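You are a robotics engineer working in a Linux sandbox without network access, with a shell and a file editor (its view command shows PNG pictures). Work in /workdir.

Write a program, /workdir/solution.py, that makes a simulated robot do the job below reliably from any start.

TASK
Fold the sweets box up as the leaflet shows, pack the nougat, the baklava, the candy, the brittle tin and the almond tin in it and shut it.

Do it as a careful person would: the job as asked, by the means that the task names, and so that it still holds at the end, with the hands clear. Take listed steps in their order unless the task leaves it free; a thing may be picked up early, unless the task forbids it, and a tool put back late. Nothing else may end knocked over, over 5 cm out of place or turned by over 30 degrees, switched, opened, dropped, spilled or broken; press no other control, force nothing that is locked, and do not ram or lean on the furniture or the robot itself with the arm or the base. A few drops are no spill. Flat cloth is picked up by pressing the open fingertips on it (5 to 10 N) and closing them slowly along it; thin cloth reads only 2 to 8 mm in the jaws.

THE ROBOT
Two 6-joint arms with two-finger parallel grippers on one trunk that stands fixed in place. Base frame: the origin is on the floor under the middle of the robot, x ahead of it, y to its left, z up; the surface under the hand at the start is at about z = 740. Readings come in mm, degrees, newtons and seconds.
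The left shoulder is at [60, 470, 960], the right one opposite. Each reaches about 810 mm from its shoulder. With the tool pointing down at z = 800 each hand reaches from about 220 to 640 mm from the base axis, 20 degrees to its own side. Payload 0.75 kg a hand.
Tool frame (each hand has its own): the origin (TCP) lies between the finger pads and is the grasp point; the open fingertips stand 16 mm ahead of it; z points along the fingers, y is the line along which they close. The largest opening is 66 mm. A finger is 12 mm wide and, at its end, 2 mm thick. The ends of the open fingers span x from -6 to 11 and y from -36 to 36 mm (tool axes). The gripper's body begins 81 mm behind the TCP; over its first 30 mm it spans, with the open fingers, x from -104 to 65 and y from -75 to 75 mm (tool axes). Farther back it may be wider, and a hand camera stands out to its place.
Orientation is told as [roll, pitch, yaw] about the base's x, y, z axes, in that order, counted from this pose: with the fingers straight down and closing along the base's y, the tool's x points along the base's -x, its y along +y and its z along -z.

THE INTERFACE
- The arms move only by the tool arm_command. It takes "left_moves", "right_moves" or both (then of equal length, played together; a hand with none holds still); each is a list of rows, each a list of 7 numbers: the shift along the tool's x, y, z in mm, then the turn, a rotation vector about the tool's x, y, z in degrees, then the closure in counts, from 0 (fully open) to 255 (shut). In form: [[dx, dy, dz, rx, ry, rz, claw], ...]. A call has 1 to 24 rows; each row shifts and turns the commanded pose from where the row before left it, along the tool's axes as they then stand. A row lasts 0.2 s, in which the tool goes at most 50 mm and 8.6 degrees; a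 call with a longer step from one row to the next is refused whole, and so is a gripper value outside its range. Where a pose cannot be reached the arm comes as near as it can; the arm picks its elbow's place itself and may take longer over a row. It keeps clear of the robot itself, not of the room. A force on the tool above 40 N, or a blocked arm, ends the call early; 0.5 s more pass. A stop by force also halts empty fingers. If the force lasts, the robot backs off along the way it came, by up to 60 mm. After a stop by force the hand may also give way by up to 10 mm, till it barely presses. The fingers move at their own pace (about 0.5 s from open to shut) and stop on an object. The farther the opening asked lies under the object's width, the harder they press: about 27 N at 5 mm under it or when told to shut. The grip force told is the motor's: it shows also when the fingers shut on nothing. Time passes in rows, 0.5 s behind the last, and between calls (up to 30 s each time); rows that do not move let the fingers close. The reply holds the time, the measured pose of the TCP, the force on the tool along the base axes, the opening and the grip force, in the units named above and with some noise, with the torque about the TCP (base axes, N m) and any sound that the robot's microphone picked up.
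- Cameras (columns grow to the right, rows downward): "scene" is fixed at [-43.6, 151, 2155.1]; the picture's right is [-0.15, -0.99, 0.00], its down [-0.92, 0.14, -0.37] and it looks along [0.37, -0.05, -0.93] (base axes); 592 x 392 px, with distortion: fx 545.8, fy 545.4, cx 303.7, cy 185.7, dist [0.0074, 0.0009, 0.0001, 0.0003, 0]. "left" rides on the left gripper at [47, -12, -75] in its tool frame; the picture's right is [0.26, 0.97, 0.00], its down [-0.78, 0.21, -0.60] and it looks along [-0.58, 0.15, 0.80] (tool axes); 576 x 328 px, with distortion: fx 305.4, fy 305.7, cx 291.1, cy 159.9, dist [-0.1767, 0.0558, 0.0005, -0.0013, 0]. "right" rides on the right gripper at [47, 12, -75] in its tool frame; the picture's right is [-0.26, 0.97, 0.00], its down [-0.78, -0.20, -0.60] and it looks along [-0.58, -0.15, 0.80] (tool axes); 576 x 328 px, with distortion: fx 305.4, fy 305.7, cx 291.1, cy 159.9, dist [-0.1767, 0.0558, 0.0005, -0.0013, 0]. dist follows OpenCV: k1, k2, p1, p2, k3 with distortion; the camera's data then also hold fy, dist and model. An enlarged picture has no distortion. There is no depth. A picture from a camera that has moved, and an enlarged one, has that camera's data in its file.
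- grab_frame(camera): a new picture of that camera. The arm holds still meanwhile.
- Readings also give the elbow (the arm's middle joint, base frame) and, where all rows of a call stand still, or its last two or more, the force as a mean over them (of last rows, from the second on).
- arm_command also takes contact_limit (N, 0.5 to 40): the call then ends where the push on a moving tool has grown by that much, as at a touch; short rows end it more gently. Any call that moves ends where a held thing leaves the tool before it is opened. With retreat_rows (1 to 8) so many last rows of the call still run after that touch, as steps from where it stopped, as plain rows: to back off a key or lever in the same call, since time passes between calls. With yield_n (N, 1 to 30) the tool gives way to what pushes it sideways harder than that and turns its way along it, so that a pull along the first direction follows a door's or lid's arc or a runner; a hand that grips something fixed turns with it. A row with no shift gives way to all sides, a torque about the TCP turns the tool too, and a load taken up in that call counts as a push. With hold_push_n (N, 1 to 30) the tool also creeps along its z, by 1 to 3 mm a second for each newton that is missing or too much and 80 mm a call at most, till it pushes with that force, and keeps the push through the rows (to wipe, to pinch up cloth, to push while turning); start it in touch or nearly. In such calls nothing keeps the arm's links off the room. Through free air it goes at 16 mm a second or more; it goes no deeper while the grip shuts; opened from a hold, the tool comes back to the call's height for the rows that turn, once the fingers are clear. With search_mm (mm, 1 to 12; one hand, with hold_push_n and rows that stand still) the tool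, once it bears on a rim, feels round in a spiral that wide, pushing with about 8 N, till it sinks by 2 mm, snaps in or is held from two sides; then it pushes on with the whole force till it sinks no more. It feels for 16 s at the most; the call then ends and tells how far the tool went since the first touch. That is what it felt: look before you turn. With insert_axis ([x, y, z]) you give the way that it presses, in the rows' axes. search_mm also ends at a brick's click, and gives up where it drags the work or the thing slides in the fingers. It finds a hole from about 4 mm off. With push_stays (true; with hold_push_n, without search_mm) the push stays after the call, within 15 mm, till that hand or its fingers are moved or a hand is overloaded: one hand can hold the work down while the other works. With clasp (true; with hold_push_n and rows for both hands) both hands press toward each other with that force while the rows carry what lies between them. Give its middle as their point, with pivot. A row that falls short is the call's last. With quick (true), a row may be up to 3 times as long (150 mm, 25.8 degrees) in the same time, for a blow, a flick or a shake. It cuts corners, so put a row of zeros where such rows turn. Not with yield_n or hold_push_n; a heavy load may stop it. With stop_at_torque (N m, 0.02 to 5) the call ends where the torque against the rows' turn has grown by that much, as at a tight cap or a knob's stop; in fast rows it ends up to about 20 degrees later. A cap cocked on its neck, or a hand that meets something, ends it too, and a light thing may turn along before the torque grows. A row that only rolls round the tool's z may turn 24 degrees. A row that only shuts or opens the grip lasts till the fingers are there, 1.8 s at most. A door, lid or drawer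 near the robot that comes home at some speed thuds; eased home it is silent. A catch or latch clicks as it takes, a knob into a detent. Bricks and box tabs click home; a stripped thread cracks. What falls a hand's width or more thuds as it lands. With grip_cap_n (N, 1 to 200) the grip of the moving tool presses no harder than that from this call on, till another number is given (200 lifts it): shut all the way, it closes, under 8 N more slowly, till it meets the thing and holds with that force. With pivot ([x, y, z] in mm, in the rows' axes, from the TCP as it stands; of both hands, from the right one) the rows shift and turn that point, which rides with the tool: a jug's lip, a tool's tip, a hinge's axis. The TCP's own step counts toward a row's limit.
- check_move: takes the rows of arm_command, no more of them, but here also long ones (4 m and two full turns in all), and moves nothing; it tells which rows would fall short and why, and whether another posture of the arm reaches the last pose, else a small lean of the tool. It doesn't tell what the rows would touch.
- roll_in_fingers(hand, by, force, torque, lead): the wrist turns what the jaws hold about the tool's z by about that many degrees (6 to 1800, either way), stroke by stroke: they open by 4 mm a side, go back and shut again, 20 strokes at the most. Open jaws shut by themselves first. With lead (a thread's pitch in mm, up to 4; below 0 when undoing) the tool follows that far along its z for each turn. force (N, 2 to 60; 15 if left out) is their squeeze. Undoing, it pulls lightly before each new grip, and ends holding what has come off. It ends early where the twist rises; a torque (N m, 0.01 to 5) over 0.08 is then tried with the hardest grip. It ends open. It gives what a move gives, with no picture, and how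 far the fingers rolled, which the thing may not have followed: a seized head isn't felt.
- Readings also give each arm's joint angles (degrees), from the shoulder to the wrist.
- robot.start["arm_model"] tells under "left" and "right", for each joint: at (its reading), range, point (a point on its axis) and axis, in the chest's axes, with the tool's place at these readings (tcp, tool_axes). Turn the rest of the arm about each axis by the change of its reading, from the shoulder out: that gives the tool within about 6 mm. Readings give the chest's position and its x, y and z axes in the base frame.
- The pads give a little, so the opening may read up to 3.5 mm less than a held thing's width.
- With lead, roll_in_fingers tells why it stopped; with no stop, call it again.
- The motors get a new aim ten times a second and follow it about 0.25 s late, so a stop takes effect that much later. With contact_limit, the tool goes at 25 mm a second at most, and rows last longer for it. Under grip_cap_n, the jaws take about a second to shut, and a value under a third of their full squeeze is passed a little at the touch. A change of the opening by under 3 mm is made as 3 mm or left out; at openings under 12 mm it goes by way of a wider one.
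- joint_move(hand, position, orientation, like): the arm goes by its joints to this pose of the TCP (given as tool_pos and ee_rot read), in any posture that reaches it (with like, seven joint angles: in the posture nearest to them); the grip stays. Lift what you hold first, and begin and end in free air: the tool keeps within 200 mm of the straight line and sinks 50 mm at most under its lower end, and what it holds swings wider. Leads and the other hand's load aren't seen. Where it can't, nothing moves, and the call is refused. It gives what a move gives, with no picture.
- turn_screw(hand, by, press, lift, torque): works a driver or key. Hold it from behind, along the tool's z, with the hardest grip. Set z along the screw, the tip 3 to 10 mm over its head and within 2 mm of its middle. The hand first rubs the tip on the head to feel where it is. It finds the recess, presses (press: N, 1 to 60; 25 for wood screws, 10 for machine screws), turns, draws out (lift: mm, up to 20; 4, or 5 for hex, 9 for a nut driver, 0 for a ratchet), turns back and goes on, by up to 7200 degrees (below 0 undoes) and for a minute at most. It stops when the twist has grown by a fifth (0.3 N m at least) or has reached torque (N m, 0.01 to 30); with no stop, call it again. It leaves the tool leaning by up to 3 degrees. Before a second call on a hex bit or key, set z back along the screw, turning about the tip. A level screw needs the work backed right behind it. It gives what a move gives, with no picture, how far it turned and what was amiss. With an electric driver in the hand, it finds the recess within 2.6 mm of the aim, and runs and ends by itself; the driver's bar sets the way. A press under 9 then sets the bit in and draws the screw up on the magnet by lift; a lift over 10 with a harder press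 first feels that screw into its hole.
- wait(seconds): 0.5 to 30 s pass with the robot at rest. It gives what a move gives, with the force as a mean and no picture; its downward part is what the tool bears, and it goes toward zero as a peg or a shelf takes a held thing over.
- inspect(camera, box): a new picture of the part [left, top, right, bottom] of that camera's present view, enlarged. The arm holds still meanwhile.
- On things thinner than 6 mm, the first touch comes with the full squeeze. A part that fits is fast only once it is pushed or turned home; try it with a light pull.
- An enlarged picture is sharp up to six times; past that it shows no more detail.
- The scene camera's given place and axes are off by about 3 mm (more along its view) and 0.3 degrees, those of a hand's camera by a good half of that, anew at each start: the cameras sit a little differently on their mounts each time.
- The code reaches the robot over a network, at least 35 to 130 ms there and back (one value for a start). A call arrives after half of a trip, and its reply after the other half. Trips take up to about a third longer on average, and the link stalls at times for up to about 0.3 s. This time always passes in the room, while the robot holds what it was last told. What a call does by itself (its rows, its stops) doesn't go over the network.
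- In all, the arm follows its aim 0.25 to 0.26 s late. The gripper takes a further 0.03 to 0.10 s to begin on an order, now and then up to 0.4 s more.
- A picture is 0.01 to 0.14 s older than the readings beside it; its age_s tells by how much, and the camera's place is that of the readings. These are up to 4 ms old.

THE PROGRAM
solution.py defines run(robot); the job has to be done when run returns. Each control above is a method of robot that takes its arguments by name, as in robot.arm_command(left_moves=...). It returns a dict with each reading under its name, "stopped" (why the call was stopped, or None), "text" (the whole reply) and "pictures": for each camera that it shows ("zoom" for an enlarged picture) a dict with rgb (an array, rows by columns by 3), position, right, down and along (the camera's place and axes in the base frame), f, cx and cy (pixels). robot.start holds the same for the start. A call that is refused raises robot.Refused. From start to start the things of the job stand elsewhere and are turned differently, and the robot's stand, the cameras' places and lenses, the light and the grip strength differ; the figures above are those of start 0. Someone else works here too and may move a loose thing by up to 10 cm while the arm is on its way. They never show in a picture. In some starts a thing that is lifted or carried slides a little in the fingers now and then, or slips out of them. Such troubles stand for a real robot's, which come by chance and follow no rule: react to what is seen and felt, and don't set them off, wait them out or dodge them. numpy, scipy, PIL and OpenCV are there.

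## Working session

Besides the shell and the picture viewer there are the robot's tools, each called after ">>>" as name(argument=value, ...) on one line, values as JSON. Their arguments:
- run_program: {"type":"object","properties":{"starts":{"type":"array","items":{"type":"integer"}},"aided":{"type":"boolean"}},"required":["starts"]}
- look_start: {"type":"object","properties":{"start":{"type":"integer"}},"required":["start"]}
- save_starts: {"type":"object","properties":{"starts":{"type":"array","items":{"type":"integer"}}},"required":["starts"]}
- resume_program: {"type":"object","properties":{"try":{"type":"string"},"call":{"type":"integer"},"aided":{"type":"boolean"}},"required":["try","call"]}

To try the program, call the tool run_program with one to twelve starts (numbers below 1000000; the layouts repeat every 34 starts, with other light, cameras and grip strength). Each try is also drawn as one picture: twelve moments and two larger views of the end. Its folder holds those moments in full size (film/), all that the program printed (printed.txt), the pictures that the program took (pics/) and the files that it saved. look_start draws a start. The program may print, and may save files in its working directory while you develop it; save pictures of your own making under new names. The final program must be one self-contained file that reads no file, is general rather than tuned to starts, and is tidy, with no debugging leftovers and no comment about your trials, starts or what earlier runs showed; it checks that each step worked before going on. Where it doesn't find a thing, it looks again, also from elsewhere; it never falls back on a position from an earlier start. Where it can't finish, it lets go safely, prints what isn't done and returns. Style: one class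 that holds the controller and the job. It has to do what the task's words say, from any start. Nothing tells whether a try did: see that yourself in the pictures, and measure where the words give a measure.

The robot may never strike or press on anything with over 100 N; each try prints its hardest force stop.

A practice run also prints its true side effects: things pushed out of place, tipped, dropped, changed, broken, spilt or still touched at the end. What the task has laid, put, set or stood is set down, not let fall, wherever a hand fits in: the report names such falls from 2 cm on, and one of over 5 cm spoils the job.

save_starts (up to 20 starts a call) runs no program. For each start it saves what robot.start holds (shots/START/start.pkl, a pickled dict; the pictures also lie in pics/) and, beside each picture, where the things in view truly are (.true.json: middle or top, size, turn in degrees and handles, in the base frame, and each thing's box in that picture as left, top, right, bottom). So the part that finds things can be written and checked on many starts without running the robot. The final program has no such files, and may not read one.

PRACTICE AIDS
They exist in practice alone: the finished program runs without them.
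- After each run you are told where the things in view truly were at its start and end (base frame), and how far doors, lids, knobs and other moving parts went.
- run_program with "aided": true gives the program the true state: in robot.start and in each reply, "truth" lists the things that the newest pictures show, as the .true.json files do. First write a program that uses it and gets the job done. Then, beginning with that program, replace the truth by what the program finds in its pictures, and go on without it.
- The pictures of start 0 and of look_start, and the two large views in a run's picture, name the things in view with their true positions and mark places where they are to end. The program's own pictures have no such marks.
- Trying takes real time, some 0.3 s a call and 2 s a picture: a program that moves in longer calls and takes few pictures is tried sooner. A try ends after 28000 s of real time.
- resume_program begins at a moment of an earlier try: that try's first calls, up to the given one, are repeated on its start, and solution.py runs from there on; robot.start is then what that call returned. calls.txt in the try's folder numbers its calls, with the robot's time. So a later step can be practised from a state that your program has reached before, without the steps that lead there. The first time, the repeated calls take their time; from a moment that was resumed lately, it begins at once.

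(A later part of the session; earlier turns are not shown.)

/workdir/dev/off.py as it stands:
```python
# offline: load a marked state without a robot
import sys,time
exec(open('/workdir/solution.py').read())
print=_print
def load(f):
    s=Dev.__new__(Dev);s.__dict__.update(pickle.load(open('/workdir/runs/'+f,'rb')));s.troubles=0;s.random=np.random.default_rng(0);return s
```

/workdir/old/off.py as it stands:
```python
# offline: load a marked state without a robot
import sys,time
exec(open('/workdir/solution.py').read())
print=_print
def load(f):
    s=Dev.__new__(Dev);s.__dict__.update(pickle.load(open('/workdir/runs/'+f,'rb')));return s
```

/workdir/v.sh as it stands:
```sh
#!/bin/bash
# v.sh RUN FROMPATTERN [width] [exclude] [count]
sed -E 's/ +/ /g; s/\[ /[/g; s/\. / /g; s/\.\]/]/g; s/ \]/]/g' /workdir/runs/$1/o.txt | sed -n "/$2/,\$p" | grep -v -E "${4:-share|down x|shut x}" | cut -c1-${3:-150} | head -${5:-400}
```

```bash
cd /workdir; python3 dev/tc.py 056_start3 399 407; python3 dev/tc.py 056_start3 462 468;  python3 dev/tc.py 056_start3 425 442; ./v.sh 056_start3 '538 press' 165 'share' 12; for k in 19 15 5; do grep -E "squeezed|^[0-9]+ press " runs/056_start$k/o.txt | sed -E 's/ +/ /g; s/\[ /[/g; s/(side|fear|bear)[+-]=[-0-9.]+ ?//g' | cut -c1-170; done
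```

```text
399 arm_ R5 [25 -76 29] z[0 0 -10] F[0 2 6] w9 | 401 -73 742 -2 t0 fear+=90 fear-=90 side+=88   
400 arm_ L18 [-77 -64 119] z[4 -4 -8] F[1 0 1] w0 | 401 -73 742 -2 t0 fear+=90 fear-=90 side+=88 side-=88   
401 arm_ L5 [-66 -79 65] z[4 -4 -8] F[-2 5 1] w0 | 401 -73 742 -2 t0 fear+=90 fear-=90 side-=88 side+=88   
402 arm_ L1 [-66 -79 63] z[4 -4 -8] F[0 -1 1] w0 | 401 -73 742 -2 t0 fear+=90 fear-=90 side-=88 side+=88   
403 arm_ L1 [-65 -81 66] z[4 -4 -8] F[-2 6 1] w0 | 401 -73 742 -2 t0 fear+=90 fear-=90 side-=88 side+=88   
404 arm_ L1 [-65 -80 64] z[4 -4 -8] F[2 -6 -1] w0 | 401 -73 742 -2 t0 fear+=90 fear-=90 side-=88 side+=88   
405 arm_ L3 [-65 -77 55] z[4 -4 -8] F[-0 1 7] w0 | 401 -73 742 -2 t1 fear+=90 fear-=90 side-=88 side+=88   
406 arm_ L3 [-65 -72 44] z[4 -4 -8] F[2 -3 0] w0 | 401 -74 741 -2 t0 rim=66 inner=114 fear+=90 fear-=90 side-=88 side+=88  stopped in row 3 (left hand): the force on the tool passed i 
407 arm_ L3 [-58 -72 51] z[4 -4 -8] F[1 0 3] w30 | 400 -74 742 -2 t0 rim=63 fear+=90 fear-=90 side-=88 side+=88   
462 arm_ L3 [-76 -63 119] z[4 -4 -8] F[1 -6 -2] w0 | 400 -78 742 -2 t0 rim=48 fear+=90 fear-=90 side+=87   
463 arm_ L5 [-64 -80 69] z[4 -4 -8] F[-2 4 2] w0 | 400 -78 742 -2 t0 rim=48 fear+=90 fear-=90 side+=88   
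464 arm_ L1 [-65 -78 63] z[4 -4 -8] F[0 -1 1] w0 | 400 -78 743 -2 t0 rim=48 fear+=90 fear-=90 side+=88   
465 arm_ L3 [-65 -78 57] z[4 -4 -8] F[-1 3 7] w0 | 401 -77 743 -2 t1 rim=49 fear+=90 fear-=90 side+=88   
466 arm_ L3 [-65 -70 44] z[4 -4 -8] F[-0 0 1] w0 | 399 -76 742 -2 t0 fear+=90 fear-=90 side+=88  stopped in row 3 (left hand): the force on the tool passed i 
467 arm_ L3 [-57 -69 50] z[4 -4 -8] F[0 2 4] w30 | 400 -76 742 -2 t0 fear+=90 fear-=90 side+=88   
468 arm_ L7 [-84 -56 108] z[4 -4 -8] F[0 -1 -1] w30 | 396 -73 742 -3 t0 fear+=90 fear-=90 side+=88   
425 arm_ L5 [5 38 14] z[0 -6 -8] F[-3 4 2] w66 | 398 -74 742 -2 t0 inner=71 rim=35 fear+=82 fear-=84   
426 arm_ L1 [4 37 14] z[0 -6 -8] F[-1 2 0] w66 | 398 -74 742 -2 t0 inner=71 rim=35 fear+=82 fear-=84   
427 arm_ L1 [1 38 11] z[0 -6 -8] F[1 -1 1] w66 | 398 -74 742 -2 t0 inner=71 rim=35 fear-=84 fear+=82   
428 arm_ L1 [-0 36 11] z[0 -6 -8] F[-3 3 2] w66 | 398 -74 742 -2 t0 inner=71 rim=35 fear-=84 fear+=82   
429 arm_ L3 [1 35 7] z[0 -6 -8] F[-1 -0 7] w66 | 398 -74 741 -2 t0 inner=71 rim=35 fear+=82 fear-=84   
430 arm_ L3 [1 35 6] z[0 -6 -8] F[1 -1 19] w66 | 398 -74 741 -2 t0 inner=71 rim=35 fear+=82 fear-=84   
431 arm_ R5 [24 -117 69] z[-0 6 -8] F[-3 -2 0] w46 | 398 -74 741 -2 t0 rim=35 inner=71 fear+=82 fear-=84   
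432 arm_ R4 [25 -110 46] z[-0 6 -8] F[-3 -1 1] w46 | 398 -74 741 -2 t0 rim=35 inner=71 fear+=82 fear-=84   
433 arm_ R2 [25 -103 46] z[-0 6 -8] F[-3 -2 1] w46 | 398 -74 741 -2 t0 rim=35 inner=71 fear+=82 fear-=84   
434 arm_ R2 [24 -92 42] z[-0 6 -8] F[-3 -4 6] w46 | 398 -74 741 -2 t0 rim=37 inner=76 front=61 fear+=93 fear-=88   
435 arm_ R2 [24 -84 39] z[-0 6 -8] F[-2 -2 7] w46 | 398 -74 741 -2 t0 rim=38 inner=78 front=69 fear+=102 fear-=96 side+=88   
436 arm_ R6 [24 -69 36] z[-0 4 -9] F[-4 -4 10] w46 | 398 -74 741 -2 t0 inner=79 rim=38 front=79 fear+=111 fear-=88 side+=92   
437 arm_ R6 [25 -67 39] z[0 2 -10] F[-10 -10 22] w39 | 398 -74 741 -2 t0 inner=112 rim=4 front=85 fear+=111 fear-=89 side+=92   
438 arm_ R6 [25 -65 42] z[0 0 -10] F[-8 -9 22] w38 | 398 -74 741 -2 t0 inner=122 rim=-8 front=88 fear+=111 fear-=89 side+=92   
439 arm_ L9 [2 58 70] z[0 -6 -8] F[3 -4 -1] w66 | 399 -74 741 -2 t0 rim=-9 fear+=111 fear-=90 side+=92   
440 arm_ R5 [25 -65 41] z[0 0 -10] F[-3 3 23] w37 | 399 -74 741 -2 t0 inner=114 rim=1 fear+=111 fear-=90 side+=92   
441 arm_ R5 [25 -64 41] z[0 0 -10] F[-2 4 20] w37 | 399 -74 741 -2 t0 inner=114 rim=2 fear+=110 fear-=90 side+=92   
442 arm_ R5 [25 -65 41] z[0 0 -10] F[-3 4 18] w38 | 399 -74 741 -2 t0 inner=107 rim=9 fear+=110 fear-=90 side+=92   
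538 press w 14.3 tip [-69.2 -69 41.8] e [-2.3 2.3 -3.4] F [3.9 -7.3 29] w 0.0 | 397 -78 742 -3.0 1 inner=122.3 front=90.4 rim=45.9 fear+=89.9 fear-=89.9 side-=87.4 s
543 squeezed [394.6 -72.1 -2.1] tip [26.3 -80.5 22.5] e [1.3 -0.5 0.3] F [-0.2 -0 0.1] w 9.5 | 397 -77 742 -3.0 inner=120.6 front=90.5 rim=56.8 fear+=90.0 fear-=90.0
presser 13.3 [0.4 -0.4 -0.8]
Trouble: stopped in row 3 (left hand): the force on the tool passed its limit at 40 N (the readings are from after the stop); the commanded pose is now the measured 
565 SEE [392.3 -72.7 -2.5] err [-1.4 2 0.1] front=53(52) rim=16(32) inner=93(74) fear+=78(83) fear-=80(84)
Stopped, because the front wall did not lock Not done: the front wall, the back wall and the lid, packing, shutting.
MARK end call 569 t 917.2 real 1047
398 squeezed [401.8 63.9 -176.2] tip [-27.7 -80.5 28.7] e [-2.7 5.4 6.5] F [-1. 2.6 6.5] w 16.1 | 402 67 742 -176.0 rim=38.5 inner=123.4 front=90.4 
407 press w 13.6 tip [68.2 -70.8 42.8] e [-0. 0. -0.4] F [-1.3 -1.7 23.7] w 0.0 | 401 68 741 -176.0 inner=121.7 rim=47.4 front=90.4 
409 press w 13.3 tip [68.2 -70.7 42.9] e [-0. 0.1 -0.3] F [-0.8 -1.8 23.8] w 0.0 | 401 68 741 -176.0 inner=121.7 rim=47.6 front=90.4 
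411 press w 13.3 tip [68.3 -70.5 42.7] e [0.1 0.4 -0.5] F [-1.1 0.2 24.5] w 0.0 | 401 68 741 -176.0 inner=121.6 rim=47.8 front=90.4 
416 squeezed [401.5 68.5 -176.2] tip [-26.7 -80.5 24. ] e [-1.7 0.7 1.8] F [-1. 0.9 2.5] w 9.4 | 401 68 742 -176.0 inner=120.0 front=90.5 rim=58.1 
426 press click, click w 9.4 tip [64.7 -76.3 53.5] e [0.1 1.8 -2.7] F [-1.9 -3.8 28.3] w 0.0 | 401 68 742 -176.0 inner=97.9 front=90.5 rim=82.5 
400 squeezed [396.9 70.7 -177.6] tip [-24.5 -80.5 24.3] e [0.5 1.8 2.1] F [3.7 -2.1 2.9] w 8.5 | 397 72 742 -178.0 inner=119.7 rim=59.8 front=90.5 
409 press w 8.5 tip [64.5 -78.1 57.9] e [-0.5 0.3 -0.6] F [-0. -3.4 23.2] w 0.0 | 398 73 742 -177.0 inner=114.6 front=90.3 rim=65.2 
411 press w 8.5 tip [64.6 -77.9 57.6] e [-0.3 0.5 -0.9] F [0.3 -0.8 24.2] w 0.0 | 399 74 742 -177.0 inner=111.9 front=90.3 rim=68.0 
413 press w 8.9 tip [64.8 -77.5 57.2] e [-0.1 0.8 -1.2] F [0.5 -0.7 24.4] w 0.0 | 399 74 742 -177.0 inner=107.7 front=90.3 rim=72.5 
418 squeezed [396.8 72.5 -177.6] tip [-25.8 -80.5 22.7] e [-0.8 0. 0.5] F [-2.1 2.1 -0.7] w 8.9 | 399 74 741 -177.0 inner=104.3 front=89.7 rim=76.0 
427 press click, click w 8.9 tip [65.1 -77. 56.3] e [-0.4 0.6 -0.9] F [-2. -2.8 31.3] w 0.0 | 399 74 742 -177.0 inner=99.2 front=90.0 rim=81.2 
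370 squeezed [401.9 -74.2 1.2] tip [24.2 -80.5 23.2] e [-0.8 2.2 0.9] F [1.4 2.2 -1.2] w 8.5 | 406 -74 742 1.0 1 inner=120.0 front=90.5 rim=59.4 back=-0.8 
379 press w 8.5 tip [-64.7 -77.7 56.5] e [0. 0.7 -0.6] F [1.7 -2.6 22.2] w 0.0 | 406 -75 741 1.0 inner=117.8 front=90.5 rim=61.7 
381 press w 8.5 tip [-64.6 -77.5 56.3] e [0.1 0.9 -0.8] F [1.1 -1.5 23.1] w 0.0 | 406 -75 741 1.0 inner=116.7 front=90.5 rim=62.9 
383 press w 8.6 tip [-64.6 -77.2 56. ] e [0.1 1.2 -1.1] F [0.5 -1.3 24.1] w 0.0 | 406 -75 741 1.0 inner=112.9 front=90.4 rim=67.0 
388 squeezed [401.9 -75.1 1.2] tip [25.4 -80.5 22.5] e [0.4 1.3 0.3] F [-2.3 -1.5 3.4] w 8.6 | 407 -74 742 1.0 inner=110.0 front=90.0 rim=70.0 
396 press click, click w 8.6 tip [-65.6 -77.8 54.9] e [0. 0.3 -1.2] F [2.1 -7.4 31. ] w 0.0 | 407 -74 742 1.0 inner=100.5 front=90.0 rim=80.0 
```

```bash
cd /workdir; for k in 14 5 1; do echo == $k; grep -B7 -A9 "slipped out" runs/056_start$k/o.txt | grep -v share | sed -E 's/ +/ /g; s/\[ /[/g; s/\|.*//' | cut -c1-130; done; grep -h -E "^[0-9]+ grip" runs/056*/o.txt | awk '{for(i=1;i<=NF;i++) if($i=="w") printf "%s/%s ",$3,$(i+1)}'
```

```text
== 14
811 SEE [391.5 9.4 181. ] err [-3.5 -0.8 -0.3] wing+=85(89)
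814 SWEET candy [300.5 341.8 27.8] 0.6 true [303.0, 342.0, 750.0, 28.0, 0]
transfer candy 15.4 [0. 0. -1.] [0. 0. -1.]
817 SWEET candy [301.1 342. 28.5] 0.6 true [303.0, 342.0, 750.0, 28.0, 0]
823 grip 4.1 tip [83.3 -334.2 7.5] e [-1. -0.1 0.5] F [-0.4 0.6 2.3] w 55.9 
 resumed 824
Trouble: the candy slipped out
839 SEE [391.8 9.5 181. ] err [-3.2 -0.8 -0.4] wing+=85(89)
842 SWEET candy [301.9 342.8 28.6] 0.5 true [304.0, 343.0, 750.0, 28.0, 0]
transfer candy 15.3 [0. 0. -1.] [0. 0. -1.]
845 SWEET candy [301.8 342.2 28.7] 0.7 true [304.0, 343.0, 750.0, 28.0, 0]
851 grip 5.3 tip [84.2 -334.3 7.5] e [-0.2 -0.1 0.5] F [-2.2 1.2 -0.7] w 55.5 
856 SWEET candy 29.0 [345.5 29.2 90.4] 0.9 true [348.0, 30.0, 778.0, 91.0, 0]
859 set tip [46.6 -21.9 10.7] e [0.5 -0.5 0.7] F [-0.9 -0.1 2.5] w 55.5 
864 SWEET candy [337.5 31.5 90.3] 3.9 true [347.0, 31.0, 753.0, 91.0, 0]
== 5
851 SEE [389.6 -8.4 2.7] err [-3.3 -0.3 -0.6] rim=80(74) inner=99(105) wing-=77(89)
854 SWEET almond tin [560.3 -385.5 -13.2] 0.3 true [565.0, -384.0, 750.0, 97.0, 0]
transfer almond tin 14.1 [0. 0. -1.] [0. 0. -1.]
857 SWEET almond tin [560.3 -386.4 7. ] 0.5 true [565.0, -384.0, 750.0, 97.0, 0]
863 grip 6.4 tip [152.9 -385.6 8.3] e [0.1 -0. 1.3] F [-4.1 -0.5 1.3] w 49.0 
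 resumed 865
Trouble: the almond tin slipped out
879 SEE [389.6 -8.6 2.7] err [-4.1 -0.7 -0. ] rim=80(74) inner=99(105) side-=85(88) wing-=80(89)
882 SWEET almond tin [556.7 -379.2 6.8] 0.2 true [561.0, -377.0, 750.0, 101.0, 0]
transfer almond tin 14.0 [0. 0. -1.] [0. 0. -1.]
885 SWEET almond tin [556.5 -379.6 9.1] 0.5 true [561.0, -377.0, 750.0, 101.0, 0]
891 grip 6.8 tip [150.3 -378.7 7.9] e [0.9 -0.3 0.9] F [-4.4 -1. 0.4] w 49.1 
898 SWEET almond tin 29.0 [423.1 -42.7 -63. ] 1.3 true [425.0, -42.0, 779.0, 172.0, 0]
901 set tip [30.5 -36. 11.4] e [0.3 -1.6 1.4] F [-3.4 -4.1 0.5] w 49.1 
906 SWEET almond tin [421.6 -43.6 21.5] 0.7 true [425.0, -43.0, 753.0, 172.0, 0]
== 1
922 SEE [391.5 -7.8 0.4] err [-1.7 -0.4 -0.2] rim=80(85) inner=99(94) wing-=86(89)
926 SWEET baklava [657.2 303. 45.7] 0.9 true [657.0, 304.0, 750.0, 46.0, 0]
929 SWEET baklava [657.1 302.8 45.5] 0.8 true [657.0, 304.0, 750.0, 46.0, 0]
transfer baklava -0.1 [0.4 -0.4 -0.8] [-0.6 0. -0.8]
933 SWEET baklava [655.8 303.3 46.2] 0.8 true [657.0, 304.0, 750.0, 46.0, 0]
939 grip 5.8 tip [271. 305.2 12.3] e [2.3 -1.9 2.7] F [-1.3 -0.4 1. ] w 49.6 
 resumed 941
Trouble: the baklava slipped out
955 SEE [391.4 -7.7 0.4] err [-1.8 -0.3 -0.2] rim=80(85) inner=99(94) wing-=86(89)
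Stopped, because the baklava is not in its place. Not done: packing, shutting.
MARK end call 959 t 1680.4 real 1861
6.6/48.8 3.7/49.2 5.8/54.8 5.8/49.6 4.7/49.4 6.9/54.3 7.0/49.8 4.1/55.9 5.3/55.5 4.3/49.4 6.8/49.0 6.0/49.2 7.8/54.4 5.1/49.6 4.2/55.5 6.4/48.8 6.3/49.2 0.1/39.5 9.1/39.5 8.6/39.5 6.6/49.0 5.9/41.6 6.6/54.6 5.1/49.7 4.0/55.6 6.8/49.0 5.7/49.3 5.8/49.5 6.0/39.9 5.4/54.6 3.6/49.8 4.3/55.8 5.6/49.2 4.9/49.2 5.6/54.5 8.4/49.3 5.2/55.6 3.8/49.1 6.4/49.0 6.8/49.1 6.7/54.6 
```

```bash
cd /workdir; ls; ls dev; wc -l dev/head* dev/ctl* dev/see* dev/job* dev/sweets* dev/main* dev/dbg* dev/e1*; cat mk.sh; cat dev/ed.py; cat v.sh last.sh
```

```text
dev
last.sh
mk.sh
old
pics
runs
shots
solution.py
start0
v.sh
base.py
cal.pkl
ctl.py
dbg.py
e1.py
ed.py
fit1.py
fit2.py
fit3.py
head.py
hm.py
job.py
kin.py
lg.py
main.py
mock.py
mont.py
off.py
pin.py
pin2.py
piv.py
rect.py
rect2.py
see.py
st.py
stops.py
sv.py
sweets.py
t1.py
tc.py
top.py
top2.py
tq.py
tq2.py
tq3.py
tr.py
vt.py
   340 dev/head.py
   473 dev/ctl.py
   215 dev/see.py
   515 dev/job.py
   232 dev/sweets.py
   156 dev/main.py
    80 dev/dbg.py
     2 dev/e1.py
  2013 total
#!/bin/bash
cd /workdir; (for f in head ctl see job sweets main dbg e1; do cat dev/$f.py; done) > solution.py; python3 -c "import ast;ast.parse(open('solution.py').read())"; python3 -m pyflakes solution.py 2>/dev/null | grep -v redefin
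import re
def sub(f,a,b,n=1):
    s=open(f).read(); assert s.count(a)>=1,(f,a); open(f,'w').write(s.replace(a,b,n))
def between(f,a,b,new):
    s=open(f).read(); i=s.index(a); j=s.index(b,i); open(f,'w').write(s[:i]+new+s[j:])
#!/bin/bash
# v.sh RUN FROMPATTERN [width] [exclude] [count]
sed -E 's/ +/ /g; s/\[ /[/g; s/\. / /g; s/\.\]/]/g; s/ \]/]/g' /workdir/runs/$1/o.txt | sed -n "/$2/,\$p" | grep -v -E "${4:-share|down x|shut x}" | cut -c1-${3:-150} | head -${5:-400}
#!/bin/bash
# last.sh 'grep pattern' [width] [run] : short logs of the newest runs
cd /workdir; n=${3:-$(ls runs | sed 's/_.*//' | sort | tail -1)_*}; for d in runs/$n; do echo == $d; grep -E "${1:-.}" $d/o.txt | sed -E 's/ +/ /g; s/\[ /[/g; s/\. / /g; s/\.\]/]/g' | cut -c1-${2:-150}; done; date
```

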